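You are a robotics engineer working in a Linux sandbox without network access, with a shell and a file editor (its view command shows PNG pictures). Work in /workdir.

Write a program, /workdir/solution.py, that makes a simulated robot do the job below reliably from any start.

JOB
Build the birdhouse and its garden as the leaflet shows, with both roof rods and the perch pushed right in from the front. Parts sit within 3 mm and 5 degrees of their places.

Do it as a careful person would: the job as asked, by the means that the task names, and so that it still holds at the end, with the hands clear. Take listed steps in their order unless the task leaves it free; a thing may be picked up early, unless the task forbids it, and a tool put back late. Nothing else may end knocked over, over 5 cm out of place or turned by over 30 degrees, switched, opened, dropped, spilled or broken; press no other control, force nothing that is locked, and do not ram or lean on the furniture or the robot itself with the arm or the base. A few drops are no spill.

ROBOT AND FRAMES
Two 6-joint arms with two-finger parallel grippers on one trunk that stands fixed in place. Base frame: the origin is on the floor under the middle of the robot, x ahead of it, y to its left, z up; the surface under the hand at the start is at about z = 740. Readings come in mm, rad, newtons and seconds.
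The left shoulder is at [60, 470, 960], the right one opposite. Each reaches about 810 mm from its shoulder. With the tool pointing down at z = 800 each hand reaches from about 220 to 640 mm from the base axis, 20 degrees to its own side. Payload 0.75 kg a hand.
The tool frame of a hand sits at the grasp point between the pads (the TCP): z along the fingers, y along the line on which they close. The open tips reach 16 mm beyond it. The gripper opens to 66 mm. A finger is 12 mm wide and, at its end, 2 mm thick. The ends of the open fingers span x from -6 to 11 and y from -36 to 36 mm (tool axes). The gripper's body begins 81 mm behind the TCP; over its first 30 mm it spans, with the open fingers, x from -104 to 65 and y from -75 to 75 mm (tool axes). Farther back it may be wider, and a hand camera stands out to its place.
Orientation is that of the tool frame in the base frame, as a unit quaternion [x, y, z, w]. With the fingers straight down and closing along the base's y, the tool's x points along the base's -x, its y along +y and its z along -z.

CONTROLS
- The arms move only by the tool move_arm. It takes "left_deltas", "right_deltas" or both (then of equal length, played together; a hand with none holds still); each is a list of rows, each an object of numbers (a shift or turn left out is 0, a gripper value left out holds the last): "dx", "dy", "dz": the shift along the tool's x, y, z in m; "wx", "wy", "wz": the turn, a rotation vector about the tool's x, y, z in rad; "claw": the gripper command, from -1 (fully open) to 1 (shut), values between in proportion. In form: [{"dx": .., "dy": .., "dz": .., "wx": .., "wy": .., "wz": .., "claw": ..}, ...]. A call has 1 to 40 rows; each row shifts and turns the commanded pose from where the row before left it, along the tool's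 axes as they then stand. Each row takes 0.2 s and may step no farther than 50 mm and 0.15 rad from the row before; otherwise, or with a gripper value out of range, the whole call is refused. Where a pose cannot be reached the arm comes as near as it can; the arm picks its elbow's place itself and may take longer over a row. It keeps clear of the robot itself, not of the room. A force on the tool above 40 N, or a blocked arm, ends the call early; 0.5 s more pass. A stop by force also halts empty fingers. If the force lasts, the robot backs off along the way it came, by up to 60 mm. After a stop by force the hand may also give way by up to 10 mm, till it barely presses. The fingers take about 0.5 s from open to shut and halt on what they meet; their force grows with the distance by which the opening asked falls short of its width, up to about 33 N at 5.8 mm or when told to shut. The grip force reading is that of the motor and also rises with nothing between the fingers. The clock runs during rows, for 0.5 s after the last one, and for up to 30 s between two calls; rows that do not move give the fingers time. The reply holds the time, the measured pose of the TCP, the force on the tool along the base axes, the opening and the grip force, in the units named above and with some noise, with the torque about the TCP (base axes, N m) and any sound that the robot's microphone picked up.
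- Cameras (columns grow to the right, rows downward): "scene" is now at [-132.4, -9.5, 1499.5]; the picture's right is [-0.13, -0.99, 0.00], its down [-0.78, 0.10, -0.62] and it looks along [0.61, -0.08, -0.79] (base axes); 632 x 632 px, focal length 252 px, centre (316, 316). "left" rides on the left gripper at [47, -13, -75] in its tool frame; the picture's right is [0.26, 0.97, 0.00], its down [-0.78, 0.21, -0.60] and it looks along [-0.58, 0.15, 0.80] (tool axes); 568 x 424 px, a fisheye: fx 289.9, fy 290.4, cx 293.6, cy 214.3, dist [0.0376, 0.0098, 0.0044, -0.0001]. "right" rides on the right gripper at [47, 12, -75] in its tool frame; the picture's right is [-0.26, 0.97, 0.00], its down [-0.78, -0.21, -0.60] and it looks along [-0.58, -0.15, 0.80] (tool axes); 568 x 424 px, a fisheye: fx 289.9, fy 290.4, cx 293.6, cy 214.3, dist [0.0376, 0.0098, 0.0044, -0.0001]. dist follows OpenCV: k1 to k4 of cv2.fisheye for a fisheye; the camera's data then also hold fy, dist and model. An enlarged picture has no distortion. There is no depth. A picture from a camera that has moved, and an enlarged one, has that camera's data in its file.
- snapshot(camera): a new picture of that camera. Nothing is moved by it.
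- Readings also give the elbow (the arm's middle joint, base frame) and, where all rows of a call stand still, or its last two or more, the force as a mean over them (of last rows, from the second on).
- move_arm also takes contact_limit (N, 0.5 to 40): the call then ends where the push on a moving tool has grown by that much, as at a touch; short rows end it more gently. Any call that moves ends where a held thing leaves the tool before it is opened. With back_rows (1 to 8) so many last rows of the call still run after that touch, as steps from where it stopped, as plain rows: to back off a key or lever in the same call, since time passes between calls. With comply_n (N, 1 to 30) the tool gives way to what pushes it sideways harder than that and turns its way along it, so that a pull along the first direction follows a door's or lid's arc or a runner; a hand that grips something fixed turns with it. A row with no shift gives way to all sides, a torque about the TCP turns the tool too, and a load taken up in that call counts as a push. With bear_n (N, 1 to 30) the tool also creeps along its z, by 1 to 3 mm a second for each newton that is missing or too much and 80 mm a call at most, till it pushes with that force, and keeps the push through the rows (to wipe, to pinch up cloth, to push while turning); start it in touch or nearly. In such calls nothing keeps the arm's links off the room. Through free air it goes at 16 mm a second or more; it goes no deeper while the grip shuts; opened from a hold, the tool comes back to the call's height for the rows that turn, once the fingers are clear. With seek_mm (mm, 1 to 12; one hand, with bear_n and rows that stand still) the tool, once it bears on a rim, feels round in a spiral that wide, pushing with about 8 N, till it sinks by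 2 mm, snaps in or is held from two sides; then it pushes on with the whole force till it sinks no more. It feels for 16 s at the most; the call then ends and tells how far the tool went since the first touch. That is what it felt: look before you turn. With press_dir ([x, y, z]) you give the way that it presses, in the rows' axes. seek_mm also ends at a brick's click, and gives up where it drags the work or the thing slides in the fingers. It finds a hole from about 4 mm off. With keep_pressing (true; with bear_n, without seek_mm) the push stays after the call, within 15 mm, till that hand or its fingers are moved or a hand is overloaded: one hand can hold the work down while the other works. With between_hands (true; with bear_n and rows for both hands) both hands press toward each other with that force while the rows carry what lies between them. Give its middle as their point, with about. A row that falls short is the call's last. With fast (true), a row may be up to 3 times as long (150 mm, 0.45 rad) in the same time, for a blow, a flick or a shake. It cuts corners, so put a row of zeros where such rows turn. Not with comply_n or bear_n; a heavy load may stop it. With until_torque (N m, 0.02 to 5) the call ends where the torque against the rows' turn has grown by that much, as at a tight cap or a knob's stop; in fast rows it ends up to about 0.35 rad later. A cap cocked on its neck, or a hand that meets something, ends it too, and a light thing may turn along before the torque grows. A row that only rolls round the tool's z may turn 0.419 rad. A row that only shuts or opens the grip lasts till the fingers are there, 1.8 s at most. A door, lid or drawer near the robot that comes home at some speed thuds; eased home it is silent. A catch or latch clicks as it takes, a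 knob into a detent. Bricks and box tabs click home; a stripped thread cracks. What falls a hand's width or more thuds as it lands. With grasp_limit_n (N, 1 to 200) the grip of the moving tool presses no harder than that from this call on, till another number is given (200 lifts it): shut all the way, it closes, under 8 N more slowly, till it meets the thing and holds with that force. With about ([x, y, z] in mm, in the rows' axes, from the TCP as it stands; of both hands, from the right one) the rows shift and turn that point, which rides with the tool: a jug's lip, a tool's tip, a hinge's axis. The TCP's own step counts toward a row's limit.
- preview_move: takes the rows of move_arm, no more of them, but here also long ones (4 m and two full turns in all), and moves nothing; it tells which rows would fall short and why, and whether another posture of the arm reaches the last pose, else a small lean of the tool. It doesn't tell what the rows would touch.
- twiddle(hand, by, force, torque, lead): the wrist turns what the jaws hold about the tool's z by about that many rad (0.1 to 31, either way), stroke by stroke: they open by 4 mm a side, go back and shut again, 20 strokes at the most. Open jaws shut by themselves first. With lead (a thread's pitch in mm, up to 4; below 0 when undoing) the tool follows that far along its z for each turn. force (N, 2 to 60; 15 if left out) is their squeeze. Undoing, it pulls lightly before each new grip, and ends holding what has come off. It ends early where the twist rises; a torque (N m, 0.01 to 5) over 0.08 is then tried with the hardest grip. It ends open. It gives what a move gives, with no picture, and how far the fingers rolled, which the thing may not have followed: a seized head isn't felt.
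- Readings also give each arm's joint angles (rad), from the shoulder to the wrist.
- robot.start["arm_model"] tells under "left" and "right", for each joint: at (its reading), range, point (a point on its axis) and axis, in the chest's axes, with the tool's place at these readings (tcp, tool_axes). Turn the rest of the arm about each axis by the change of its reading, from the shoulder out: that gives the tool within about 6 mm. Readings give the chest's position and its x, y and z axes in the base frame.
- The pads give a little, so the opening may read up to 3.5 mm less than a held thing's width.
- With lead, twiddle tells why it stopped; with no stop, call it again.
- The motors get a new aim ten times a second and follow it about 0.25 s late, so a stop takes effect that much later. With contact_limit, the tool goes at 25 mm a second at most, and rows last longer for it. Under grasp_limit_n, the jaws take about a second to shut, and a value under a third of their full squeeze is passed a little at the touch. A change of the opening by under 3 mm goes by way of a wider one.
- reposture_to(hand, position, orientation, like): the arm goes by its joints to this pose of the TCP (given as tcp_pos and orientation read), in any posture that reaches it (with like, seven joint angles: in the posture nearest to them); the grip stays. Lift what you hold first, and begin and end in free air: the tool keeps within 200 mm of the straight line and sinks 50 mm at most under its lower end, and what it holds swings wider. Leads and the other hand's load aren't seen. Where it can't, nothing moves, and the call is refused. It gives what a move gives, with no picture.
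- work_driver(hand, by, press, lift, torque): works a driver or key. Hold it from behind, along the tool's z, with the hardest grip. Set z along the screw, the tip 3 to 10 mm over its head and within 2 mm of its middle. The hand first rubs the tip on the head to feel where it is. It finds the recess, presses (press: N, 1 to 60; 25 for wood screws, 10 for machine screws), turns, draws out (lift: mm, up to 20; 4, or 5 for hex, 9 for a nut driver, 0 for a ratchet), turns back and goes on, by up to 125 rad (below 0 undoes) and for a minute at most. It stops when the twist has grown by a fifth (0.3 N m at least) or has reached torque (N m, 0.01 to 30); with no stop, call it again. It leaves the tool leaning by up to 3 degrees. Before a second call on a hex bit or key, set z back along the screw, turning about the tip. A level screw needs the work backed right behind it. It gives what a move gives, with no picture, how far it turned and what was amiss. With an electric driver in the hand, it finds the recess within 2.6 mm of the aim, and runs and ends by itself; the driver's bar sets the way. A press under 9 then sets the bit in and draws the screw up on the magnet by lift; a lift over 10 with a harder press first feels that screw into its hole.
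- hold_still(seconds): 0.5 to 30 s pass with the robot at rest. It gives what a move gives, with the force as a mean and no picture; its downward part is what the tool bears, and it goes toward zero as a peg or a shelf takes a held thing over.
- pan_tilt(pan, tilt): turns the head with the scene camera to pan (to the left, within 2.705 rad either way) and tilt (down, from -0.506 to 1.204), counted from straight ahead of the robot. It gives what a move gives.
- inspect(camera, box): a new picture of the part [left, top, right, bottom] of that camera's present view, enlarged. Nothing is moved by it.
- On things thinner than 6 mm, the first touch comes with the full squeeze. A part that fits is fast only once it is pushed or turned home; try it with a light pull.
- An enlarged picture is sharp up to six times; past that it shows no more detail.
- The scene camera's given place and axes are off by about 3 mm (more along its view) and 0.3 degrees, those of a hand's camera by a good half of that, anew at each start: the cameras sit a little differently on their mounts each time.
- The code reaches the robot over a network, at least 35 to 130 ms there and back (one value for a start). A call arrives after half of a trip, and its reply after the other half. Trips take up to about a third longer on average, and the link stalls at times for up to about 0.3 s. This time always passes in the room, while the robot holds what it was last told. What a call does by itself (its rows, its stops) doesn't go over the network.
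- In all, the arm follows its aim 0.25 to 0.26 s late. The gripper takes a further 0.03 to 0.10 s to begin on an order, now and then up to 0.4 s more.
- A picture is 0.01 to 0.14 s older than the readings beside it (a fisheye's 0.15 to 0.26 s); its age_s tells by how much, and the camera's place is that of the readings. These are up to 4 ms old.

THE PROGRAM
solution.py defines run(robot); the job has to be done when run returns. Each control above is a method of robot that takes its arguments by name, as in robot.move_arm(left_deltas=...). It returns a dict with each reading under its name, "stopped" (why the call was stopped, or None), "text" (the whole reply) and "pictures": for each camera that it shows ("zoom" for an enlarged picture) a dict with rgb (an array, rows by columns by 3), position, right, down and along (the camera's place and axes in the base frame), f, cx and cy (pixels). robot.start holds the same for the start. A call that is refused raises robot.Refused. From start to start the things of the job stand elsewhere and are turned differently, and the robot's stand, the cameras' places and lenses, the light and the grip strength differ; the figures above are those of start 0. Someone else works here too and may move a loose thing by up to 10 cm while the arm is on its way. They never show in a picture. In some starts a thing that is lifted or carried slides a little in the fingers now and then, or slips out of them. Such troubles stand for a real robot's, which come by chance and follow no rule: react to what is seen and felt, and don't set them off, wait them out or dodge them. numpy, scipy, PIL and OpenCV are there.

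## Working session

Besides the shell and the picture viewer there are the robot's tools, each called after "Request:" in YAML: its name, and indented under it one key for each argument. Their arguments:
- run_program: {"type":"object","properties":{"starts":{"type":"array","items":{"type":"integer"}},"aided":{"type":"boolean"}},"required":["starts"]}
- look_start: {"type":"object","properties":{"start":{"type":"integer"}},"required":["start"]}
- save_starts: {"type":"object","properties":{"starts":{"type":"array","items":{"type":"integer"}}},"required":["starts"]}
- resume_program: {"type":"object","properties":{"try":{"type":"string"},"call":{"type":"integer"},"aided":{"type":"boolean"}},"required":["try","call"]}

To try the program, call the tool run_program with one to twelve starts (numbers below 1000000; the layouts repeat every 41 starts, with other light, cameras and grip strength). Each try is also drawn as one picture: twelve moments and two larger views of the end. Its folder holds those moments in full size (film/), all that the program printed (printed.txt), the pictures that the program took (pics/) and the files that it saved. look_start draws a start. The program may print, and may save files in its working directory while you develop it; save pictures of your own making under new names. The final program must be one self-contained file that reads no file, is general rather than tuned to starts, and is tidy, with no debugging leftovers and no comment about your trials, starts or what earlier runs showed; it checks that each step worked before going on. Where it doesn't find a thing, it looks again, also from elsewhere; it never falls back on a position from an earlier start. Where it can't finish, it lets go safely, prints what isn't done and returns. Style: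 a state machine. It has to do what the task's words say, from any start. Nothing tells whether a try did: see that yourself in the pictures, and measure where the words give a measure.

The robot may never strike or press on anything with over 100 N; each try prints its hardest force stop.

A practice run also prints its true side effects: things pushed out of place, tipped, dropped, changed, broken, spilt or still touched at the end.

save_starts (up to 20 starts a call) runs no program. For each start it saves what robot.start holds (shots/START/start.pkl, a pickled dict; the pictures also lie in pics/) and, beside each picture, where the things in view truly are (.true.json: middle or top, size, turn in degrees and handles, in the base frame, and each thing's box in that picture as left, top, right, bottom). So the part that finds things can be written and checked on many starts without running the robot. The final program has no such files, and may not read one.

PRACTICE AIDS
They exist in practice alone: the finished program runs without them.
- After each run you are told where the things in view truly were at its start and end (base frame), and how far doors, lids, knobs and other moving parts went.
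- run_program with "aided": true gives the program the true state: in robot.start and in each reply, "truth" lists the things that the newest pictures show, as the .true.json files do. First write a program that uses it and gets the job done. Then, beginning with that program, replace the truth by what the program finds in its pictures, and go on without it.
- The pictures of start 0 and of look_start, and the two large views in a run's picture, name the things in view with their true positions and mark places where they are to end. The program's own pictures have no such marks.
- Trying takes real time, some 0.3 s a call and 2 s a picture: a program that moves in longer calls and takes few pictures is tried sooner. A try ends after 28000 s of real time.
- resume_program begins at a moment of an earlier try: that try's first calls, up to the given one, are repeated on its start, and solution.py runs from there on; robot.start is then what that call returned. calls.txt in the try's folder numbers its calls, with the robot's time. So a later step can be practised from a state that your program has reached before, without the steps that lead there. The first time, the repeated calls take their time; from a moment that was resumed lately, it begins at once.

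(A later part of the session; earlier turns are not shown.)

```bash
cd /workdir && sed -n 1,330p src/f_plan.py
```

```text
# ---------------------------------------------------------------- keeping clear

def side_points(shape):
    """A grid of points on each side face of a shape."""
    share = np.linspace(0, 1, 7)[:, None, None]
    a, b, c, d = np.moveaxis(shape.quads, 1, 0)
    low, high = a + share * (b - a), d + share * (c - d)
    return np.unique((low + share[:, None] * (high - low)).reshape(-1, 3).round(1), axis=0)


PROBES = {SHAPES["finger"]: side_points(SHAPES["finger"])}


def probes(shape):
    """Points that stand for a shape's surface in tests of clearance."""
    if shape not in PROBES:
        PROBES[shape] = np.vstack([shape.outline_points(np.clip(shape.radius / 11, 4, 20)), shape.skin()[0][::2]])
    return PROBES[shape]


def clearance(shape, frames, obstacles, table=True):
    """For each pose of a shape, its distance from the obstacles and the table; 25 mm at most."""
    result = np.full(len(frames), 25.0)
    middles = place_of(frames, shape.middle)
    low = middles[:, 2] < TABLE_Z + shape.radius + 25
    if table and low.any():
        result[low] = np.minimum(carry(frames[low], probes(shape))[..., 2].min(1) - TABLE_Z, 25)
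    for body in obstacles:
        back = inverse(body.pose)
        beyond = np.abs(carry(back, middles) - body.shape.middle) - (body.shape.high - body.shape.low) / 2
        near = norm(np.maximum(beyond, 0)) < shape.radius + 20
        if near.any():
            distances = body.shape.distance(carry(back @ frames[near], probes(shape)))
            result[near] = np.minimum(result[near], distances.min(1))
    return result


def hand_room(tools, gaps, things, touched=None):
    """The room to spare around palm and fingers in each tool pose; the fingers may meet the touched thing."""
    others = [thing for thing in things if thing is not touched]
    fingers = [clearance(SHAPES["finger"], tools @ frame, others) for frame in finger_frames(gaps)]
    return np.minimum.reduce([clearance(SHAPES["palm"], tools, things) - 4, *fingers])


def arm_room(arm, joints, things):
    """The room to spare around forearm and wrist, and what the robot, going by its readings, keeps to its body."""
    _, fore, wrist, _ = arm.frames(joints)
    own = [thing for thing in things if thing.name == "deck"]
    return np.minimum.reduce([clearance(SHAPES["forearm"], fore, things) - 10,
                              clearance(SHAPES["wrist"], wrist, things) - 8,
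                              clearance(SHAPES["palm"], arm.shoulder @ link_frames(joints)[3], own, False) - 7])


def room(world, arm, joints, more=()):
    """The room to spare around a whole arm and its load in each posture."""
    own = [arm.held, *arm.limbs, *arm.fingers]
    things, tools = [body for body in [*world.known(), *world.links, *more] if body not in own], arm.tool(joints)
    spare = np.minimum(arm_room(arm, joints, things), hand_room(tools, arm.gap, things))
    return spare if arm.held is None else np.minimum(spare, clearance(arm.held.shape, tools @ arm.held.local, things))


def tightness(spare):
    """The cost of having only so much room to spare."""
    return np.where(spare < 0.3, np.inf, 2.5 * np.maximum(1 - spare / 6, 0) ** 2)


def strain(joints):
    """How awkward each posture of sequences (.. x n x 6) is for fine work; infinite where it can't be reached."""
    margin, bend = np.minimum(joints - JOINT_LOW, JOINT_HIGH - joints), np.abs(joints[..., 4])
    cost = (6 * np.maximum(0.25 - margin, 0).sum(-1) + 2 * np.maximum(1.0 - joints[..., 2], 0)
            + 6 * np.maximum(0.4 - bend, 0))
    leap = np.abs(np.diff(joints, axis=-2, prepend=joints[..., :1, :])).max(-1)
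    return np.where((margin < 0.03).any(-1) | (bend < 0.15) | (leap > 1.2), np.inf, cost)


def easiest(arm, poses):
    """For sequences of tool poses (m x n), the joints and the worst strain with the better bend of the wrist."""
    joints = np.stack([arm.solve(poses, flip, 0) for flip in (1, -1)])
    costs = strain(joints).max(-1) + np.array([[0], [0.7]])
    better = np.argmin(costs, 0), np.arange(len(poses))
    return joints[better], costs[better]


def displaced(joints, offset):
    """The posture with the hand shifted by about this offset."""
    frame = link_frames(joints)[3]
    wrist = place_of(frame, -HAND * Z)
    moved = wrist + offset
    moved[:2] *= min(1, np.sqrt(max(max(norm(wrist), 590) ** 2 - moved[2] ** 2, 1)) / norm(moved[:2]))
    result = joints_for(pose(moved - wrist) @ frame, np.sign(joints[4]))
    if np.abs(result - joints)[3:].max() > 1 or not within_limits(result):
        result[3:] = joints[3:]
    return np.clip(result, JOINT_LOW, JOINT_HIGH) if offset.any() else joints


def way_up(world, arm, joints):
    """The steep direction in which the hand leaves a posture with the most room."""
    ways = [Z] + [Z + lean * turn(Z, angle)[:3, 0] for lean in (0.4, 1) for angle in np.arange(8) * np.pi / 4]
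    postures = np.array([displaced(joints, way * height) for way in ways for height in (15, 35, 60, 90)])
    return ways[np.argmax(np.minimum(room(world, arm, postures), 13).reshape(len(ways), -1).sum(1))]


# How high a route may rise over its start and over its goal.
DETOURS = ((0, 0), (40, 40), (90, 40), (40, 90), (110, 110), (170, 110), (110, 170), (190, 190), (270, 270))


def route(world, arm, goal):
    """Corners in joint space that take an arm and its load to the goal posture clear of everything."""
    ends = np.array([arm.joints, goal])
    spare_at_ends, places = room(world, arm, ends), link_frames(ends)[3][:, :3, 3]
    leave, arrive = way_up(world, arm, arm.joints), way_up(world, arm, goal)
    options = []
    for first, second in DETOURS:
        corners = np.array([arm.joints, displaced(arm.joints, leave * first / 2), displaced(arm.joints, leave * first),
                            displaced(goal, arrive * second), displaced(goal, arrive * second / 2), goal])
        path = np.vstack([np.linspace(a, b, int(np.abs((b - a) * (40, 40, 40, 16, 20, 10)).max()) + 2)[1:]
                          for a, b in zip(corners, corners[1:])])
        away = norm(link_frames(path)[3][:, None, :3, 3] - places)
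        wanted = np.minimum((spare_at_ends - 1.5 + 0.1 * np.maximum(away - 30, 0)).min(1), 14)
        shortfall = (wanted - room(world, arm, path)).max()
        if shortfall <= 0:
            return corners[1:]
        options.append((shortfall, corners[1:]))
    shortfall, corners = min(options, key=lambda option: option[0])
    log("  route short by", shortfall, spare_at_ends)  #DBG
    if shortfall > 9:
        raise Setback(f"the {arm.side} arm has no clear way")
    return corners


def vantage(world, arm, target, distance, azimuth, elevation, roll=0.0, more=()):
    """The posture that has a hand's camera look at a point from about this far and this direction."""
    changes = np.array(list(itertools.product(np.arange(-3, 4) * 0.3, np.arange(-2, 4) * 0.2, np.arange(-3, 4) * 0.4,
                                              (0, 0.25, 0.6))))
    around, up = azimuth + changes[:, 0], np.clip(elevation + changes[:, 1], 0.15, 1.5)
    out = np.c_[np.cos(around) * np.cos(up), np.sin(around) * np.cos(up), np.sin(up)]
    eyes = pose(target + out * distance * (1 + changes[:, 3:]), axes(-out, -Z)) @ turn(Z, roll + changes[:, 2])
    tools = eyes @ inverse(pose(arm.camera.local[:3, 3], axes((-0.3, 0.08 * arm.sign, 0.95), X)))
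    joints = arm.solve(tools, 1, 1)
    costs = strain(joints[:, None])[:, 0] + (changes ** 2 * (2, 4, 1, 4)).sum(1)
    for index in np.array_split(np.argsort(costs)[:min(np.isfinite(costs).sum(), 300)], 15):
        clear = room(world, arm, joints[index], more) >= 14 if len(index) else np.zeros(0, bool)
        if clear.any():
            return joints[index[np.argmax(clear)]]
    raise Setback(f"the {arm.side} hand cannot get a view")


# ---------------------------------------------------------------- grips and seats

HALF_TURN = turn(Z, np.array([0, np.pi]))
ACROSS = turn(Z, np.pi / 2)
ALL_ROUND = np.arange(24) * 15 * DEG
STANDOFF, LIFT, HOVER = 50.0, 28.0, 18.0


def tip_reach(tilt):
    """How far the fingertips reach beyond the pads' middle in a direction at this tilt from their own."""
    return 6.3 * abs(np.cos(tilt * DEG)) + 5.5 * abs(np.sin(tilt * DEG))


def board_grips(spots, opening=18, step=7.5):
    """Grips on a board's faces from rows of (x, z, least tilt, most tilt, best tilt, cost)."""
    return [(shift(x, 0, z) @ turn(Y, np.pi + tilt * DEG), cost + ((tilt - best) / 45) ** 2, 6, opening)
            for x, z, least, most, best, cost in spots for tilt in np.arange(least, most + 1, step)]


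def round_grips(frame, spots, sink, spare):
    """Grips across a turned part from rows of (place on its axis, width, least, most and best tilt, cost).

    The fingertips reach no more than `sink` beyond the axis.
    """
    return [(frame @ shift(min(sink - tip_reach(90 - tilt), 0), 0, z) @ turn(Y, tilt * DEG),
             cost + ((tilt - best) / 45) ** 2, width, width + spare)
            for z, width, least, most, best, cost in spots for tilt in range(least, most + 1, 15)]


def pinch_grips(frame, width, opening, sink, cost, tilts=range(-45, 46, 15)):
    """Grips from above the frame that close along its y and reach so far under its origin."""
    return [(frame @ shift(z=tip_reach(tilt) - sink) @ turn(Y, np.pi + tilt * DEG),
             cost + (tilt / 40) ** 2, width, opening) for tilt in tilts]


def flat_grips(spots):
    """Grips on the edges of a board that lies flat, from rows of (x, z, angle of the pinch from x, width, opening)."""
    return [grip for x, z, angle, width, opening in spots for side in ((1, -1) if x else (1,))
            for grip in pinch_grips(shift(side * x, 3, z) @ turn(Y, side * angle) @ pose(rotation=np.c_[Z, X, Y]),
                                    width, opening, 4.8, 3, range(-30, 31, 15))]


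def both_sides(grips):
    return [(twin @ frame, *rest) for frame, *rest in grips for twin in HALF_TURN]


class Kind:
    """How things of one shape are handled.

    A grip is given as the pads' pose on the thing, its cost, the width there and the fingers' opening for it.
    The twins are the turns that leave the thing the same; the noses are the points that go in first.
    The spare grips serve only to pass the thing to the other hand.
    """

    def __init__(self, twins, noses, grips, spare_grips=()):
        pads, self.costs, self.widths, self.openings = (np.repeat(column, 2, 0) for column in zip(*grips, *spare_grips))
        pads[1::2] = pads[1::2] @ HALF_TURN[1]
        self.grips, self.twins, self.noses = twins @ (pads @ pose(-PAD))[:, None], twins, noses
        self.spare = np.arange(len(pads)) >= 2 * len(grips)


def floor_grips():
    """Pinches between a slot and the floor's edge."""
    bars = [bar for side in (-1, 1) for bar in [(shift(70.075 * side, HOUSE_Y - 5) @ ACROSS, 29.85, 0),
                                                (shift(48 * side, -100.575), 8.85, 0.5),
                                                (shift(28 * side, 92.575), 24.85, 1)]]
    return [grip for frame, width, cost in bars for grip in pinch_grips(frame, width, width + 4.4, 5.8, cost)]


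GABLE_SPOTS = [(0, 116, 0, 60, 0, 0), (36, 92, -30, 75, 20, 2)]
GABLE_SIDES = [(44, 50, 45, 120, 75, 0.5)]
GABLE_TABS = [(-28, 0, -8), (28, 0, -8)]
LUG_PINCH = (42.1, 115.2, PITCH, 20, 28)
TULIP = Kind(turn(Z, ALL_ROUND), [(0, 0, -8)], round_grips(np.eye(4), [(37, 22, 90, 180, 165, 0)], 8, 14),
             round_grips(np.eye(4), [(15, 8, 90, 105, 90, 0.5), (-5, 8, 0, 75, 30, 0.5)], 4, 12))
KINDS = {SHAPES[name]: kind for name, kind in {
    "floor": Kind(HALF_TURN[:1], [], floor_grips()),
    "plain gable": Kind(HALF_TURN, GABLE_TABS, board_grips(GABLE_SPOTS),
                        board_grips(GABLE_SIDES, step=15) + flat_grips([LUG_PINCH])),
    "entrance gable": Kind(HALF_TURN[:1], GABLE_TABS, both_sides(board_grips(GABLE_SPOTS, 24)), both_sides(
        board_grips(GABLE_SIDES, step=15) + flat_grips([LUG_PINCH, (34.9, 80, 0, 40.2, 52)]))),
    "wall": Kind(HALF_TURN, [(-20, 0, -8), (20, 0, -8)],
                 board_grips([(0, 81, 0, 60, 0, 0), (12, 82, -45, 45, 0, 0.3), (22, 83, -45, 45, 0, 0.8)]),
                 board_grips([(34, 72, 15, 60, 45, 0.3), (33, 40, 45, 120, 90, 0.3)], step=15)
                 + flat_grips([(24.9, 60, 0, 37.2, 45), (0, 78.8, np.pi / 2, 24.5, 33)])),
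    "ridge": Kind(HALF_TURN, [(-47, 0, 0), (47, 0, 0)], board_grips([(0, 29, 0, 60, 0, 0), (13, 36, -60, 60, 0, 0.7)]),
                  board_grips([(48, 32, 15, 135, 75, 0.3), (25, 12, 135, 225, 180, 0.5)], step=15)
                  + flat_grips([(30, 26, np.pi / 2, 52, 62), (58, 4, 0, 14.1, 18.8)])),
    "roof": Kind(np.concatenate([HALF_TURN, HALF_TURN @ turn(X, np.pi)]), [(-47, 0, 0), (47, 0, 0)],
                 board_grips([(53.5 + tip_reach(90 - tilt), z, tilt, tilt, 70, z / 60)
                              for z in (0, 12, 24, 34) for tilt in np.arange(30, 91, 7.5)]),
                 board_grips([(15, 30, -45, 45, 0, 0.3)], step=15) + flat_grips([(57.65, 0, 0, 14.7, 19.4)])),
    "rod": Kind(turn(Y, ALL_ROUND), [(0, 128, 0)], round_grips(LYING, [(-10, 14, 15, 90, 45, 0)], 5, 9),
                round_grips(LYING, [(50, 6, 60, 120, 90, 0.5)], 3.5, 12)),
    "perch": Kind(turn(Y, ALL_ROUND), [(0, 16, 0)],
                  round_grips(LYING, [(-32, 13, 15, 75, 45, 0.2), (-19, 13, 30, 90, 45, 0)], 3.5, 9),
                  round_grips(LYING, [(9, 8, 90, 135, 105, 0.5)], 3.5, 9)
                  + pinch_grips(shift(y=-12), 56, 66, 3.5, 1, [0])),
    "fence": Kind(HALF_TURN, [(-14, 0, -8), (14, 0, -8)],
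                  board_grips([(0, 23, 0, 60, 0, 0), (8, 24, -60, 60, 0, 0.3), (23, 24, -45, 75, 15, 1.2)])
                  + pinch_grips(shift(z=21) @ ACROSS, 60, 66, 7, 0.7, range(0, 61, 15)),
                  board_grips([(23, 8, 105, 150, 120, 0.5)], step=15)
                  + flat_grips([(0, 14, 0, 60, 66), (8, 14.75, np.pi / 2, 46.5, 56)])),
    "pink tulip": TULIP,
    "yellow tulip": TULIP,
}.items()}


Miss = namedtuple("Miss", "out aside turned")


class Seat:
    """A place for a part on a base, and the way out of it.

    The gates tell how far out along that way the part meets a narrow opening.
    A swerve is a sideways shift that the way takes on between two such depths.
    """

    def __init__(self, name, shape, base, local, gates, out=Z, swerve=(0 * Z, (0, 1))):
        self.name, self.shape, self.base, self.local = name, shape, base, local
        self.gates, self.out, self.swerve, self.hover = gates, out, swerve, max(gates[0] + HOVER, swerve[1][1] + 6)
        self.part, self.done = None, False

    @property
    def way(self):
        return self.base.pose[:3, :3] @ self.out

    def pose_at(self, depth):
        aside = np.multiply.outer(np.interp(depth, self.swerve[1], (0, 1)), self.swerve[0])
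        return self.base.pose @ pose(np.multiply.outer(depth, self.out) + aside) @ self.local

    def stages(self, grips):
        """For each grip the tool's poses when hovering, half way in, home and drawn back."""
        poses = self.pose_at([self.hover, self.hover / 2, 0]) @ grips[..., None, :, :]
        return np.concatenate([poses, poses[..., -1:, :, :] @ shift(z=-STANDOFF)], -3)

    def miss(self, frame, points=None):
        """How far a part's noses, or these points, are out along the way and aside of it, and how far it is turned."""
        points = points or KINDS[self.shape].noses
        places = carry(frame, points)
        out = (places - carry(self.pose_at(0), points)) @ self.way
        aside = norm(np.cross(places - carry(self.pose_at(out.mean()), points), self.way))
        turned_by = step_of(inverse(self.pose_at(0)) @ frame)[3:] * (1 - self.shape.axis)
        return Miss(out.max(), aside.max(), norm(turned_by))

    def holds(self, frame, millimetres, degrees):
        out, aside, turned_by = self.miss(frame, [self.shape.middle])
        return np.hypot(out, aside) < millimetres and turned_by < degrees * DEG


def leaflet_steps(floor):
    """The seats that each step of the leaflet fills."""
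    def seat(name, shape, *more):
        return Seat(name, SHAPES[shape], floor, *more)

    sides = (("left", -1), ("right", 1))
    return [
        [seat("back gable", "plain gable", shift(y=BACK_Y), [8.5])],
        [seat("front gable", "entrance gable", shift(y=FRONT_Y), [8.5])],
        [seat(name + " wall", "wall", shift(52 * side, HOUSE_Y) @ ACROSS, [126.5, 8.5], Z, (-9 * side * X, (11.5, 120)))
         for name, side in sides],
        [seat("ridge", "ridge", shift(0, HOUSE_Y, 107.7) @ ACROSS, [27, 14.6, 12.3])],
        [seat(name + " roof panel", "roof", shift(y=HOUSE_Y) @ slope(side) @ pose(3 * Z, np.c_[Y, Z, X]), [20],
              slope(side)[:3, 2]) for name, side in sides],
        [seat(name + " rod", "rod", shift(y=HOUSE_Y - 65) @ slope(side) @ shift(z=EYE_HEIGHT), [113, 19], -Y,
              (6 * slope(side)[:3, 2], (116, 140))) for name, side in sides],
        [seat("perch", "perch", shift(0, FRONT_Y - 9, 44), [16], -Y)],
        [seat(name + " fence", "fence", shift(48 * side, -93), [8.5]) for name, side in sides]
        + [seat(name, name, shift(60 * side, -58), [8]) for name, side in (("pink tulip", -1), ("yellow tulip", 1))],
    ]


# ---------------------------------------------------------------- planning

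# A plan for one hand to move a part: into a seat, to the other hand (passes_on), or over the table (slide).
Transfer = namedtuple("Transfer", "cost arm part seat grip width opening flip passes_on slide", defaults=[False, None])
HANDOVER_COST, MOST_HINDRANCE = 3.0, 5.0
# The poses in which a part may change hands.
MEETINGS = pose((370, 0, 1040), Rotation.from_quat(RANDOM.normal(size=(1500, 4))).as_matrix())


def pick_stages(tools):
    """The tool's poses around grips: standing off, half way, gripping and lifted."""
```

```bash
cd /workdir && sed -n 331,640p src/f_plan.py
```

```text
    return np.stack([tools @ shift(z=-STANDOFF), tools @ shift(z=-STANDOFF / 2), tools, shift(z=LIFT) @ tools], -3)


def rate(arm, stages, gaps, things, touched=None):
    """Costs and wrist bends for the stages (grips x twins x 4) of picking or placing; one gap for each grip."""
    poses, gaps = stages.reshape(-1, 4, 4, 4), np.repeat(gaps, stages.shape[1])
    joints, costs = easiest(arm, poses)
    spare = np.where(np.isfinite(costs), 25.0, 0)
    for stage in (2, 0, 1, 3):
        live = spare > 0
        if live.any():
            spare[live] = np.minimum.reduce([spare[live], arm_room(arm, joints[live, stage], things),
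                                             hand_room(poses[live, stage], gaps[live], things, touched)])
    return (costs + tightness(spare)).reshape(stages.shape[:2]), np.sign(joints[:, 0, 4]).reshape(stages.shape[:2])


def rate_picks(arm, part, things, failures=()):
    """Costs and wrist bends for picking a part with each grip and twin; grips like failed ones cost more."""
    kind = KINDS[part.shape]
    costs, flips = rate(arm, pick_stages(part.pose @ kind.grips), kind.openings, things, part)
    for failed in failures:
        if failed.arm is arm and failed.part is part:
            costs += np.exp(-norm(step_of(inverse(failed.grip) @ kind.grips) / np.repeat([20, 0.3], 3)))
    return costs + kind.costs[:, None], flips


def rate_placing(arm, seat, things):
    """For each grip the cost of bringing a part into the seat with it."""
    kind = KINDS[seat.shape]
    costs = np.full(len(kind.costs), np.inf)
    costs[~kind.spare] = rate(arm, seat.stages(kind.grips[~kind.spare]), kind.widths[~kind.spare] + 5, things)[0].min(1)
    return costs


def transfer(cost, arm, part, seat, index, flip):
    kind = KINDS[part.shape]
    return Transfer(cost, arm, part, seat, kind.grips[index], kind.widths[index[0]], kind.openings[index[0]], flip)


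def best_few(costs, count):
    """The indices of the least finite costs, best first."""
    order = np.argsort(costs, None)[:min(count, np.isfinite(costs).sum())]
    return [np.unravel_index(index, costs.shape) for index in order]


def plan_transfer(world, arms, part, seat, failures):
    """The cheapest way for one hand to pick a part where it is and bring it into a seat."""
    plans = []
    for arm in arms:
        costs, flips = rate_picks(arm, part, world.obstacles(), failures)
        if np.isfinite(costs).any():
            costs += rate_placing(arm, seat, world.obstacles(part))[:, None]
        plans += [transfer(costs[index], arm, part, seat, index, flips[index]) for index in best_few(costs, 1)]
    return cheapest(plans)


def cheapest(plans):
    return min((plan for plan in plans if plan is not None and np.isfinite(plan.cost)),
               key=lambda plan: plan.cost, default=None)


def plan_placing(world, arm, seat):
    """For the part as it is held, the best of its twins for a seat and the wrist's bend to go with it."""
    twins = KINDS[seat.shape].twins
    stages = seat.stages(twins @ inverse(arm.held.local))
    joints, costs = easiest(arm, stages)
    things, tools = world.obstacles(arm.held), stages.reshape(-1, 4, 4)
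    spare = np.minimum(arm_room(arm, joints.reshape(-1, 6), things), hand_room(tools, arm.gap + 3, things))
    costs += tightness(spare.reshape(len(twins), -1).min(1) + 2)
    return next(((twins[index], np.sign(joints[index][0, 4])) for index in best_few(costs, 1)), None)


def plan_meeting(giver, hold, grip, opening, things):
    """The cost and the two postures in which one hand has a part by this hold and the other by this grip."""
    arms = giver, giver.other
    joints, costs = zip(*[easiest(arm, MEETINGS[:, None] @ tool @ shift(z=[0, -STANDOFF]))
                          for arm, tool in zip(arms, (hold, grip))])
    costs = sum(cost + 0.05 * (posture[:, 0, 3:] ** 2) @ (2, 0, 1) for cost, posture in zip(costs, joints))
    for (index,) in best_few(costs, 10):
        giving, taking = (posture[index] for posture in joints)
        around = things + giver.ghosts(giving[0])[:3]
        spare = [arm_room(giver, giving, things), hand_room(giver.tool(giving), opening, things),
                 arm_room(giver.other, taking, around), hand_room(giver.other.tool(taking), opening, around)]
        if np.min(spare) > 10:
            return costs[index], giving[0], taking[0]
    return np.inf, None, None


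def rate_partners(kind, hold, opening):
    """For each grip and twin the cost of taking a part with it from a hand that has it by this hold."""
    tools, gaps = MEETINGS[0] @ kind.grips.reshape(-1, 4, 4), np.repeat(kind.openings, len(kind.twins))
    spare = np.where(kind.grips[..., :3, 2] @ hold[:3, 2] < 0.75, 25.0, 0).ravel()
    for own, other in ((0, 0), (25, 0), (0, 25)):
        live = spare > 3.6
        giver = hand_at(MEETINGS[0] @ hold @ shift(z=-other), opening)
        spare[live] = np.minimum(spare[live], hand_room(tools[live] @ shift(z=-own), gaps[live], giver))
    return HANDOVER_COST + kind.costs[:, None] + tightness(spare / 2 - 1.5).reshape(len(kind.costs), -1)


@functools.cache
def spare_partners(kind):
    """The costs of passing a part from each spare grip to each grip."""
    return np.array([rate_partners(kind, hold, opening).min(1)
                     for hold, opening in zip(kind.grips[kind.spare, 0], kind.openings[kind.spare])])


def rate_holds(world, arms, part, seat):
    """For each arm and grip the cost of getting a part from there into its seat, maybe by handovers."""
    kind = KINDS[part.shape]
    costs = {arm: rate_placing(arm, seat, world.obstacles(part)) for arm in arms}
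    for arm in 2 * arms:
        costs[arm][kind.spare] = (spare_partners(kind) + costs[arm.other]).min(1)
    return costs


def plan_handover(world, giving, holds):
    """The other hand's transfer of a part that it takes over, and the posture in which it is held out to it."""
    part, taker = giving.part, giving.arm.other
    kind, things = KINDS[part.shape], world.obstacles(part)
    costs = rate_partners(kind, giving.grip, giving.opening) + holds[taker][:, None]
    for index in best_few(costs, 12):
        taking = transfer(costs[index], taker, part, giving.seat, index, 1)
        cost, held_out, posture = plan_meeting(giving.arm, giving.grip, taking.grip, taking.opening, things)
        if cost < 2:
            return taking._replace(flip=np.sign(posture[4]), passes_on=kind.spare[index[0]]), held_out
    return None, None


def plan_relay(world, arms, part, seat, failures):
    """The cheapest pick of a part that goes to its seat by way of the other hand."""
    holds, plans = rate_holds(world, arms, part, seat), []
    for arm in arms:
        costs, flips = rate_picks(arm, part, world.obstacles(), failures)
        costs[costs > costs.min(1, keepdims=True)] = np.inf
        spare = KINDS[part.shape].spare[:, None]
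        spare_picks = best_few(np.where(spare, costs + holds[arm][:, None], np.inf), 3)
        for index in spare_picks + best_few(np.where(spare, np.inf, costs), 8):
            pick = transfer(costs[index], arm, part, seat, index, flips[index])
            taking = plan_handover(world, pick, holds)[0]
            if taking is not None:
                plans.append(pick._replace(cost=pick.cost + taking.cost, passes_on=True))
    return cheapest(plans)


def plan_parking(world, arms, tulip, failures):
    """A transfer of a tulip to a free hole of the garden holder."""
    holder = world["garden holder"]
    holes = [shift(0, y, 15) for y in (25, 75)]
    taken = [thing.local[1, 3] for thing in world.group(holder) if thing is not holder]
    return cheapest(plan_transfer(world, arms, tulip, Seat("garden holder", tulip.shape, holder, hole, [8]), failures)
                    for hole in holes if all(abs(y - hole[1, 3]) > 20 for y in taken))


def plan_push(world, arms, part):
    """A stroke of the shut fingertips that slides a part to where it can be picked."""
    shape, middle, things, plans = part.shape, part.middle, world.obstacles(part), []
    points = carry(part.pose, probes(shape))
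    pinches = np.array([frame for frame, *_ in pinch_grips(pose(), 0, 0, -1.5, 0)])
    leans = turn(Z, ALL_ROUND[::2, None]) @ pinches @ pose(-PAD)
    for way in turn(Z, ALL_ROUND)[:, :3, 0]:
        strokes = np.outer(np.arange(10, 130, 10), way)
        free = clearance(shape, pose(strokes + 3 * Z) @ part.pose, things, False) > 0
        free &= world.over_table(middle + strokes, 50)
        in_line = points[np.abs(np.cross(points - middle, way)[:, 2]) < 9]
        behind = middle + way * (((in_line - middle) @ way).min() - 10)
        tools = shift(*behind[:2], points[:, 2].min()) @ leans
        for arm, stroke in itertools.product(arms, strokes[np.minimum.accumulate(free)][2::4]):
            stages = np.stack([tools @ shift(z=-STANDOFF), tools, pose(stroke / 2) @ tools, pose(stroke) @ tools], -3)
            costs, flips = rate(arm, stages, np.full(len(tools), 2), things + [part], part)
            for index in best_few(costs, 1):
                moved = Body(part.name, shape, None, pose(stroke) @ part.pose)
                cost = costs[index] + 2 * rate_picks(arm, moved, things + [moved])[0].min() + norm(stroke) / 100
                plans.append(Transfer(cost, arm, part, None, inverse(part.pose) @ tools[index],
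                                      width=-10, opening=2, flip=flips[index], slide=stroke + 5 * way))
    return cheapest(plans)


def plan_setting_down(world, arm):
    """The posture that has the held part lowest on a free place of the table."""
    shape = arm.held.shape
    spots = RANDOM.uniform((world.near_edge + 90, -400, 0), (world.far_edge - 90, 480, 0), (len(MEETINGS), 3))
    frames = pose(spots, MEETINGS[:, :3, :3]) @ pose(-shape.middle)
    frames = shift(z=TABLE_Z + 2 - carry(frames, probes(shape))[..., 2].min(1)) @ frames
    joints, costs = easiest(arm, frames[:, None] @ inverse(arm.held.local) @ shift(z=[0, -STANDOFF]))
    costs += place_of(frames, shape.middle)[:, 2] / 10 - clearance(shape, frames, world.obstacles(arm.held), False) / 2
    costs[room(world, arm, joints[:, 0]) < 1] = np.inf
    if not np.isfinite(costs).any():
        raise Setback(f"there is no place to set the {arm.held.name} down")
    return joints[np.argmin(costs), 0]


def hindrance(part, picks, sites, height):
    """For each site, how much dearer the best pick of a part gets with a house of this height standing there."""
    ranked = best_few(picks, picks.size)
    box = np.array([(-72, HOUSE_Y - 65, -FLOOR_THICKNESS), (72, HOUSE_Y + 65, height)])
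    extra = np.full(len(sites), MOST_HINDRANCE)
    for index in ranked[::len(ranked) // 30 + 1]:
        open_sites = extra > picks[index] - picks.min()
        palm = carry(inverse(sites[open_sites]) @ part.pose @ KINDS[part.shape].grips[index], probes(SHAPES["palm"])[::3])
        spare = np.maximum(box[0] - palm, palm - box[1]).max(-1).min(-1)
        extra[open_sites] = np.minimum(extra[open_sites], picks[index] - picks.min() + np.maximum(14 - spare, 0) / 4)
    return extra


def site_costs(world, arms, work, sites):
    """For each (part, seat) of the work in turn, its cost with the floor at each of the sites."""
    floor, rows = world["floor"], []
    house = [Body(thing.name, thing.shape, None, thing.pose) for thing in world.group(floor)
             if all(thing is not part for part, _ in work)]
    gone = world.group(floor)
    for part, seat in work:
        kind, best = KINDS[part.shape], np.full(len(sites), np.inf)
        gone.append(part)
        stages = seat.stages(kind.grips.reshape(-1, 4, 4))
        fits = tightness(hand_room(stages[:, 2], np.repeat(kind.widths, len(kind.twins)) + 5, house))
        fits[np.repeat(kind.spare, len(kind.twins))] = np.inf
        stages = inverse(floor.pose) @ stages[:, [0, 2]]
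        picks, extras = [kind.costs[:, None]] * 2, np.zeros((2, len(sites)))
        if part.known and floor not in part.chain():
            height = extent_of(*house)[:, 2].max() - floor.pose[2, 3]
            picks = [rate_picks(arm, part, world.obstacles(*gone))[0] for arm in arms]
            extras = np.array([hindrance(part, costs, sites, height) for costs in picks])
        relayed = np.repeat(kind.costs, len(kind.twins)) + fits + HANDOVER_COST + 1
        for arm, costs, extra in zip(arms, picks, extras):
            direct = np.repeat(costs.min(1), len(kind.twins)) + fits
            ranked = best_few(np.minimum(direct, relayed), 120)
            for index in ranked[::len(ranked) // 40 + 1]:
                fetching = np.minimum(direct[index] + extra, relayed[index] + extras.min(0))
                open_sites = best > fetching
                strains = easiest(arm, sites[open_sites, None] @ stages[index])[1]
                best[open_sites] = np.minimum(best[open_sites], strains + fetching[open_sites])
        rows.append(best)
        house.append(Body(part.name, part.shape, None, seat.pose_at(0)))
    return np.array(rows)


def floor_room(sites, things):
    """For each pose of the floor, how far its outline keeps from the things, seen from above."""
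    spare = np.full(sites.shape[:-2], 60.0)
    for thing in things:
        points = carry(thing.pose, thing.shape.edge_points)
        points = points[np.unique(np.round(points[:, :2] / 10), axis=0, return_index=True)[1]]
        near = norm(sites[..., :2, 3] - thing.middle[:2]) < thing.shape.radius + SHAPES["floor"].radius + 40
        beyond = np.abs(carry(inverse(sites[near]), points)[..., :2]) - SHAPES["floor"].high[:2]
        spare[near] = np.minimum(spare[near], beyond.max(-1).min(-1))
    return spare


def plan_drag(world, arms, work):
    """The floor's way to the site that suits the coming work best, and the loose tulips that are in that way."""
    floor = world["floor"]
    start = floor.pose[:3, 3]
    xs, ys = (middle + 20 * np.arange(min((low - middle) // 20, 0), max((high - middle) // 20, 0) + 1)
              for middle, low, high in ((start[0], 320, 640), (start[1], -200, 200)))
    sites = shift(xs[:, None, None], ys[:, None], start[2]) @ turn(Z, heading(floor.pose) + ALL_ROUND)
    here = (np.argmin(np.abs(xs - start[0])), np.argmin(np.abs(ys - start[1])), 0)
    others = [thing for thing in world.known() if floor not in thing.chain()]
    tulips = [thing for thing in others if KINDS.get(thing.shape) is TULIP and thing.parent is None]
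    spare = np.minimum(floor_room(sites, [thing for thing in others if thing not in tulips]),
                       carry(sites, floor.shape.corners)[..., 0].min(-1) - world.near_edge + 15)
    crowded = sum((floor_room(sites, [tulip]) < 22 for tulip in tulips), np.zeros(spare.shape))
    toll = np.where(spare < min(5, spare[here] - 2), np.inf, np.maximum(18 - spare, 0) ** 2 / 200 + 0.2 * crowded)
    moves = np.indices((3, 3, 3)).reshape(3, -1).T - 1
    efforts = 0.12 * norm(moves * (1, 1, 1.6))
    effort = np.full(spare.shape, np.inf)
    effort[here] = 0
    for _ in range(50):
        padded = np.pad(effort, ((1, 1), (1, 1), (0, 0)), constant_values=np.inf)
        arrivals = np.array([np.roll(padded, move, (0, 1, 2))[1:-1, 1:-1] + cost for move, cost in zip(moves, efforts)])
        effort = np.minimum(effort, arrivals.min(0) + toll)
    nodes = np.argwhere(np.isfinite(effort) & ((sites[..., 0, 3] < 570) | (effort == 0)))
    index = tuple(nodes.T)
    costs = np.minimum(site_costs(world, arms, work, sites[index]), 12)
    excess = costs - costs.min(1, keepdims=True)
    turned_away = 2.5 * (1 - sites[index][:, 0, 1])
    scores = (np.maximum.accumulate(excess).mean(0) + excess.sum(0) + excess[0] + turned_away
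              + effort[index] + (effort[index] > 0) * (1.5 + crowded[index] + 2 * toll[index]))
    path = [tuple(nodes[np.argmin(scores)])]
    log("site", sites[path[0]][:2, 3], heading(sites[path[0]]) / DEG, "score", scores.min(), "now", scores[effort[index] == 0], costs[:, np.argmin(scores)].round(1))  #DBG
    arrivals[len(moves) // 2] = np.inf
    while path[0] != here and len(path) < 60:
        path.insert(0, tuple((path[0] - moves[np.argmin(arrivals[(slice(None), *path[0])])]) % spare.shape))
    way = sites[tuple(np.transpose(path))]
    return way[1:], [tulip for tulip in tulips if floor_room(way[1:], [tulip]).min(initial=60) < 22]


def plan_leg(world, arms, way, failures):
    """The pinch between a slot and the floor's edge that gets farthest along the floor's way, and how far."""
    floor, plans = world["floor"], []
    kind, house = KINDS[floor.shape], world.group(floor)
    for arm, flip in itertools.product(arms, (1, -1)):
        picks = rate_picks(arm, floor, world.obstacles(), failures)[0][:, 0]
        for index in np.nonzero(np.isfinite(picks))[0]:
            tools = np.concatenate([floor.pose[None], way]) @ kind.grips[index, 0]
            joints = arm.solve(np.stack([tools, tools @ shift(z=-STANDOFF)]), flip, 0)
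            things = world.obstacles(*house)
            spare = np.minimum(arm_room(arm, joints[0], things), hand_room(tools, kind.openings[index], things))
            costs = np.maximum.accumulate(strain(joints).max(0) + tightness(spare))[1:]
            count = np.isfinite(costs).sum()
            if count:
                cost = picks[index] + costs[count - 1] + (count < len(way)) * 2 + len(way) - count
                plans.append(transfer(cost, arm, floor, None, (index, 0), flip)._replace(slide=way[:count]))
    return cheapest(plans)
```

```bash
cd /workdir && cat src/e_arm.py
```

```text
# ---------------------------------------------------------------- the arms

UPPER_ARM, FOREARM, HAND = np.array([59.55, 0, 300]), 300.0, 199.7
JOINT_LOW = np.array([-2.2, -1.75, 0.36, -2.98, -1.77, -2.98])
JOINT_HIGH = np.array([2.2, 1.17, 2.85, 2.98, 1.95, 2.98])
# How far each joint sags for each N m of load, and how far friction lets it trail its command.
SAG = np.array([0, 2.8, 2.3, 11, 6, 45]) / 1000
FRICTION = np.array([2.5, 3.2, 6.5, 2.2, 2.6, 2.0]) / 1000
LOAD_FRICTION = np.array([0, 1.6, 0, 0, 0, 0]) / 1000
LEAST_TURN = np.array([0.6, 0.6, 0.8, 1.5, 1.5, 2.0]) / 1000
WIDEST = 66.0
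# The middle of the pads in the tool's frame.
PAD = np.array([4.0, 0, 10])
# The spread of the joints' zeros, of their bending under load, and of the shoulder's and the camera's places.
TUNING_SPREAD = np.r_[[2.5 * DEG] * 6, 0.002, 0.002, 0.01, 0.01, [4] * 3, [0.25 * DEG] * 3, [1.8] * 3, [0.17 * DEG] * 3]
MODEL_DOUBT = doubt(0.8, 0.25)

SHAPES.update({
    "deck": Shape([block((-220, 190), (-600, 600), (770, 818), ROBOT)], 50),
    "mast": Shape([block((-230, -175), (-30, 30), (818, 1400), ROBOT)], 50),
    "shoulder": Shape([block((-25, 145), (-85, 85), (818, 900), ROBOT)], 50),
    "upper arm": Shape([block((-25, 25), (-52, 52), (0, 325), ROBOT),
                        block((0, 85), (-52, 52), (275, 325), ROBOT)], 20),
    "forearm": Shape([block((-25, 25), (-52, 52), (-25, 90), ROBOT),
                      block((-25, 25), (-32, 32), (90, 215), ROBOT)], 10),
    "wrist": Shape([block((-22, 22), (-32, 32), (-90, 18), ROBOT)], 10),
    "palm": Shape([block((-36, 36), (-36, 36), (-212, -100), ROBOT),
                   block((-30, 32), (-76, 76), (-102, -78), ROBOT),
                   block((30, 66), (-32, 32), (-112, -72), ROBOT),
                   block((-106, -30), (-26, 26), (-155, -84), ROBOT)], 6),
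    "finger": Shape([
        Solid(rectangle(2.5, 4.8, 19, 9.6), 0, 16.3, ROBOT, top=rectangle(4.4, 1.1, 11, 2.2)),
        Solid(rectangle(1.5, 11.5, 44, 20), -30, 0, ROBOT, top=rectangle(2.5, 4.8, 19, 9.6)),
        Solid(rectangle(1, 14, 58, 24), -47, -30, ROBOT, top=rectangle(1.5, 11.5, 44, 20)),
        Solid(rectangle(1, 14, 58, 24), -72, -47, ROBOT)], 3),
})


class Setback(Exception):
    """A step did not work out."""


class Unseen(Setback):
    """The pictures do not show a thing where it was thought to be."""

    @property
    def thing(self):
        return self.args[0]

    def __str__(self):
        return f"the {self.thing.name} is not seen where it should be"


def link_frames(joints):
    """Frames of the upper arm, forearm, wrist and tool, from the shoulder."""
    q = np.moveaxis(joints, -1, 0)
    upper = turn(Z, q[0]) @ turn(Y, q[1])
    fore = upper @ pose(UPPER_ARM) @ turn(Y, q[2])
    wrist = fore @ shift(z=FOREARM) @ turn(Z, q[3])
    return upper, fore, wrist, wrist @ turn(Y, q[4]) @ turn(Z, q[5]) @ shift(z=HAND)


def joint_loads(joints):
    """The torque of the arm's weight on each joint, in N m."""
    upper, fore, wrist, tool = (frame[..., :3, :3] for frame in link_frames(joints))
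    hand = 0.755 * tool @ Z
    lower = hand + 3.4 * fore @ Z
    whole = lower + 5.9 * upper @ unit(UPPER_ARM)
    pairs = [(0 * whole, whole), (upper @ Y, whole), (fore @ Y, lower), (fore @ Z, hand), (wrist @ Y, hand),
             (tool @ Z, -0.1 * tool @ X)]
    return np.stack([axis[..., 1] * lever[..., 0] - axis[..., 0] * lever[..., 1] for axis, lever in pairs], -1)


def joints_for(tool, flip):
    """Joint angles for tool poses seen from the shoulder; flip is the sign of the wrist's bend."""
    wrist = place_of(tool, -HAND * Z)
    length, kink = norm(UPPER_ARM), np.arctan2(UPPER_ARM[0], UPPER_ARM[2])
    bend = np.arccos(np.clip(((wrist ** 2).sum(-1) - length ** 2 - FOREARM ** 2) / (2 * length * FOREARM), -1, 1))
    lean = (np.arctan2(norm(wrist[..., :2]), wrist[..., 2])
            - np.arctan2(FOREARM * np.sin(bend), length + FOREARM * np.cos(bend)))
    waist = np.arctan2(wrist[..., 1], wrist[..., 0])
    rest = turn(Y, -lean - bend) @ turn(Z, -waist) @ tool
    return np.stack([waist, lean - kink, bend + kink, np.arctan2(flip * rest[..., 1, 2], flip * rest[..., 0, 2]),
                     flip * np.arccos(np.clip(rest[..., 2, 2], -1, 1)),
                     np.arctan2(flip * rest[..., 2, 1], -flip * rest[..., 2, 0])], -1)


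def within_limits(joints, slack=0):
    return ((joints > JOINT_LOW - slack) & (joints < JOINT_HIGH + slack)).all(-1)


class Arm:
    """One arm: where its hand truly is, as learnt from its camera, and how to get it somewhere."""

    def __init__(self, robot, side):
        self.robot, self.side = robot, side
        self.sign = 1 if side == "left" else -1
        self.shoulder = shift(60, 470 * self.sign, 960)
        self.joint_signs = np.array([-self.sign, 1, 1, -self.sign, 1, -self.sign])
        self.tuning, self.tuning_root = np.zeros(len(TUNING_SPREAD)), np.diag(TUNING_SPREAD)
        self.sightings, self.leftovers = [], np.zeros((0, 6))
        self.hand = Body(side + " hand", SHAPES["palm"])
        self.limbs = [Body(name, SHAPES[name]) for name in ("upper arm", "forearm", "wrist")] + [self.hand]
        self.fingers = [Body("finger", SHAPES["finger"], self.hand) for _ in range(2)]
        self.held = self.other = self.way_back = None
        self.shut = False
        self.read(robot.start)
        picture = robot.start["pictures"][side]
        self.mount = inverse(self.reading) @ picture_pose(picture)
        self.camera = Camera(side, picture, self.hand, self.mount)
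        self.command = self.joints - SAG * joint_loads(self.joints)

    def read(self, reply):
        side = self.side
        self.reading = pose(reply[side + "_tcp_pos"], Rotation.from_quat(reply[side + "_orientation"]).as_matrix())
        self.gap = reply[side + "_finger_gap"]
        self.force = np.array(reply.get(side + "_mean force", reply[side + "_wrist_force"]))  #DBG
        self.refine(np.delete(reply[side + "_joint angles"], 2) * self.joint_signs)

    def refine(self, joints):
        """Sharpens the coarse joint readings by the reading of the tool's pose."""
        weights = np.r_[[5.0] * 3, [800] * 3]
        trials = joints + np.vstack([np.zeros(6), np.eye(6)]) * 5e-4
        errors = step_of(inverse(self.reading) @ self.shoulder @ link_frames(trials)[3]) * weights
        slopes = (errors[1:] - errors[0]).T
        self.joints = joints - 5e-4 * np.linalg.solve(slopes.T @ slopes + np.eye(6), slopes.T @ errors[0])
        self.place_links()

    def place_links(self):
        for limb, frame in zip(self.limbs, self.frames(self.joints)):
            limb.local = frame
        self.hand.local = self.hand.local @ self.trim(self.joints)
        for finger, frame in zip(self.fingers, finger_frames(self.gap)):
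            finger.local = frame

    def ghosts(self, joints):
        """Bodies for the limbs and fingers as they would stand in a posture."""
        frames = self.frames(joints)
        limbs = [Body(limb.name, limb.shape, None, frame) for limb, frame in zip(self.limbs[:3], frames)]
        return limbs + hand_at(frames[3], self.gap)

    @property
    def flip(self):
        return 1 if self.joints[4] >= 0 else -1

    def bending(self, joints, tuning):
        """What the true joint angles have over their readings."""
        bend = np.zeros(tuning.shape[:-1] + (6,))
        bend[..., 1:5] = tuning[..., 6:10]
        return tuning[..., :6] + bend * joint_loads(joints)

    def frames(self, joints, tuning=None):
        """The true frames of the limbs at these joint readings."""
        tuning = self.tuning if tuning is None else tuning
        shoulder = self.shoulder @ nudge(tuning[..., 10:16])
        return [shoulder @ frame for frame in link_frames(joints + self.bending(joints, tuning))]

    def trim(self, joints):
        """What the tuned model left unexplained in nearby postures."""
        postures = np.array([sighting[0] for sighting in self.sightings]).reshape(-1, 6)
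        weights = (norm(joints[..., None, :] - postures) / 0.4 + 1e-3) ** -4
        return nudge(weights @ self.leftovers / (weights.sum(-1, keepdims=True) + 1))

    def tool(self, joints):
        return self.frames(joints)[3] @ self.trim(joints)

    def solve(self, poses, flip, rounds=2):
        """The joint readings at which the hand truly has these poses."""
        poses = inverse(self.shoulder @ nudge(self.tuning[10:16])) @ poses
        joints = joints_for(poses, flip) - self.tuning[:6]
        for _ in range(rounds):
            joints = joints_for(poses @ inverse(self.trim(joints)), flip) - self.bending(joints, self.tuning)
        return joints

    def camera_errors(self, joints, seen):
        """How far the model's camera lies from where it was seen, and the slopes of that by the tuning."""
        trials = (self.tuning + np.vstack([0 * TUNING_SPREAD, np.diag(TUNING_SPREAD)]) / 100)[:, None]
        errors = step_of(self.camera.local @ inverse(seen) @ self.frames(joints, trials)[3] @ self.mount
                         @ nudge(trials[..., 16:]) @ inverse(self.camera.local))
        return errors[0], np.moveaxis(errors[1:] - errors[0], 0, -1) * 100 / TUNING_SPREAD

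    def hand_doubt(self):
        """The covariance of the hand's pose in the present posture."""
        root = self.camera_errors(self.joints[None], self.camera.pose)[1][0] @ self.tuning_root
        return root @ root.T + 2 * MODEL_DOUBT

    def learn(self):
        """Retunes the model after the hand's pose has been fitted to pictures."""
        self.sightings = [sighting for sighting in self.sightings if norm(sighting[0] - self.joints) > 0.2]
        self.sightings.append((self.joints, self.camera.pose,
                               np.linalg.cholesky(np.linalg.inv(4 * self.hand.covariance + MODEL_DOUBT)).T))
        note("row", "sightings", (self.side, self.joints, self.camera.pose, self.hand.covariance, self.mount))  #DBG
        joints, seen, weights = (np.array(column) for column in zip(*self.sightings))
        for _ in range(3):
            errors, slopes = self.camera_errors(joints, seen)
            errors, slopes = weights @ errors[..., None], weights @ slopes
            trust = (1 + (errors ** 2).sum(1, keepdims=True) / 15) ** -0.5 if len(joints) > 4 else 1
            errors, slopes = (errors * trust).ravel(), (slopes * trust).reshape(-1, len(self.tuning))
            covariance = np.linalg.inv(slopes.T @ slopes + np.diag(TUNING_SPREAD ** -2))
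            self.tuning = self.tuning - covariance @ (slopes.T @ errors + self.tuning / TUNING_SPREAD ** 2)
        self.tuning_root = np.linalg.cholesky((covariance + covariance.T) / 2)
        mount = self.mount @ nudge(self.tuning[16:])
        if self.held is not None:
            self.held.local = mount @ inverse(self.camera.local) @ self.held.local
        self.camera.local = mount
        self.leftovers = step_of(inverse(self.frames(joints)[3]) @ seen @ inverse(mount))
        log("  learn", self.side, len(joints), "left over", self.leftovers[-1, :3], self.leftovers[-1, 3:] / DEG)  #DBG
        self.place_links()

    def play(self, steps, **options):
        """Sends rows of steps, each maybe with a gripper command, and reads both arms."""
        keys = ("dx", "dy", "dz", "wx", "wy", "wz", "claw")
        rows = [dict(zip(keys, map(float, (*step[:3] / 1000, *step[3:])))) for step in steps]
        reply = self.robot.move_arm(**{self.side + "_deltas": rows}, **options)
        note("clock", reply["clock"])  #DBG
        self.read(reply)
        self.other.read(reply)
        note("reply", reply)  #DBG
        if reply["stopped"]:
            self.command = self.joints - SAG * joint_loads(self.joints)
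            raise Setback(f"the {self.side} arm was stopped: {reply['stopped']}")

    def grip(self, gap):
        self.shut = gap == 0
        self.play([np.r_[np.zeros(6), claw(gap)]] * 2)

    def follow(self, path, gain=0.8, **options):
        """Goes through rows of joint readings, leading each joint by its sag and friction.

        The lead against friction is taken back at the end, so that the arm rests without creeping.
        The gain is the share of the final miss that later moves allow for.
        A call ends once the wrist has bent the other way, since the robot may not follow it there.
        """
        legs = np.split(path, np.nonzero(path[:-2, 4] * self.flip < -0.25)[0][:1] + 1)
        for rows in [rows for leg in legs for rows in np.array_split(leg, len(leg) // 33 + 1)]:
            loads = joint_loads(rows)
            leads = np.clip(np.diff(rows, axis=0, prepend=self.joints[None]) / 1e-4, -1, 1)
            leads *= np.abs(rows - self.joints).max(0) > LEAST_TURN
            commands = rows - SAG * loads + leads * (FRICTION + LOAD_FRICTION * np.abs(loads))
            commands = np.vstack([self.command, commands, commands[-1], rows[-1] - SAG * loads[-1]])
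            tools = link_frames(commands)[3]
            tools = np.concatenate([tools[:1]] + [between(a, b, 49, 0.147) for a, b in zip(tools, tools[1:])])
            steps, self.command = step_of(inverse(tools[:-1]) @ tools[1:]), commands[-1]
            started = self.joints  #DBG
            self.play(steps, **options)
            note("row", "moves", (self.side, started, rows, leads[-1], self.joints, gain, self.force, options))  #DBG
            if np.abs(self.joints - rows[-1]).max() > 0.6:
                self.reposture(rows[-1])
            else:
                self.command = self.command + gain * (self.joints - rows[-1])

    def reposture(self, joints):
        """Has the robot take up a posture that it did not keep to while following the tool's poses."""
        command = joints - SAG * joint_loads(joints)
        goal = self.shoulder @ link_frames(command)[3]
        log("  REPOSTURE", self.joints, joints)  #DBG
        try:
            self.read(self.robot.reposture_to(
                hand=self.side, like=np.insert(command * self.joint_signs, 2, 0).tolist(),
                position=goal[:3, 3].tolist(), orientation=Rotation.from_matrix(goal[:3, :3]).as_quat().tolist()))
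            self.command = command
        except self.robot.Refused as refusal:
            self.command = self.joints - SAG * joint_loads(self.joints)
            raise Setback(f"the {self.side} arm cannot change its posture: {refusal}") from refusal

    def paced(self, corners, speed):
        """Rows along joint-space corners that start and end gently; speed is in mm a row."""
        corners = np.vstack([self.joints, corners])
        dense = np.vstack([corners[:1]] + [np.linspace(a, b, 13)[1:] for a, b in zip(corners, corners[1:])])
        tools = link_frames(dense)[3]
        steps = step_of(inverse(tools[:-1]) @ tools[1:])
        swings = np.abs(np.diff(dense, axis=0)).max(1)
        effort = np.maximum.reduce([norm(steps[:, :3]), 290 * norm(steps[:, 3:]), 200 * swings])
        progress = np.r_[0, np.cumsum(effort + 1e-9)]
        ramp = 3 if speed > 20 else 2
        count = int(progress[-1] / speed) + ramp
        strides = np.minimum(np.minimum(np.arange(count) + 1, count - np.arange(count)), ramp)
        marks = np.cumsum(strides) / strides.sum() * progress[-1]
        return np.stack([np.interp(marks, progress, column) for column in dense.T], 1)

    def track(self, poses):
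        """Joint readings along poses that go on from the present posture."""
        both = np.stack([self.solve(poses, 1), self.solve(poses, -1)], 1)
        path = [self.joints]
        for pair in both:
            path.append(pair[np.argmin(norm(pair - path[-1]))])
        path = np.array(path)
        if np.abs(np.diff(path, axis=0)).max() > 0.7 or not within_limits(path[1:], 0.05).all():
            raise Setback(f"the {self.side} hand cannot get there in a straight line")
        return path[1:]

    def glide(self, *goals, speed=14, gain=0.7):
        """Takes the hand in straight lines through true poses; the robot plays yielding rows most exactly."""
        poses = np.concatenate([between(a, b, 8, 0.04) for a, b in zip((self.hand.pose, *goals), goals)])
        self.follow(self.paced(self.track(poses), speed), gain, comply_n=30)
        log("  glide off by", place_of(self.hand.pose, PAD) - place_of(goals[-1], PAD), self.force, self.gap)  #DBG

    def settle(self, goal, tolerance, tries=3):
        """Glides to a pose till the pads are within the tolerance of their place."""
        for _ in range(tries):
            if norm(place_of(goal, PAD) - place_of(self.hand.pose, PAD)) > tolerance:
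                self.glide(goal, speed=7, gain=0.5)

    def press(self, goal, way, speed, stir=0):
        """A glide that may be held up along one direction; only its miss across that is allowed for later.

        With a stir it goes on round a spiral of that radius, which loosens a part that is wedged.
        """
        shares = np.linspace(0, 1, 7 * int(stir) + 1)
        spiral = (turn(way, shares * stir * 4)[:, :3, :3] @ axes(way, X + Z)[:, 0]) * stir * shares[:, None]
        self.glide(*(pose(spiral) @ goal), goal, speed=speed, gain=0)
        level = pose(way * (way @ (self.hand.pose - goal)[:3, 3])) @ goal
        self.command = self.command + 0.3 * (self.joints - self.track(level[None])[0])


def claw(gap):
    """The gripper command for an opening."""
    return 1 - 2 * min(gap, WIDEST) / WIDEST


def finger_frames(gap):
    """The two fingers' places in the tool's frame; the second is a mirror image."""
    return [np.diag([1, side, 1, 1]) @ shift(y=gap / 2) for side in (1, -1)]


def hand_at(tool, gap):
    """Bodies for a palm and its fingers at a tool pose."""
    fingers = [Body("finger", SHAPES["finger"], None, tool @ frame) for frame in finger_frames(gap)]
    return [Body("palm", SHAPES["palm"], None, tool), *fingers]
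```

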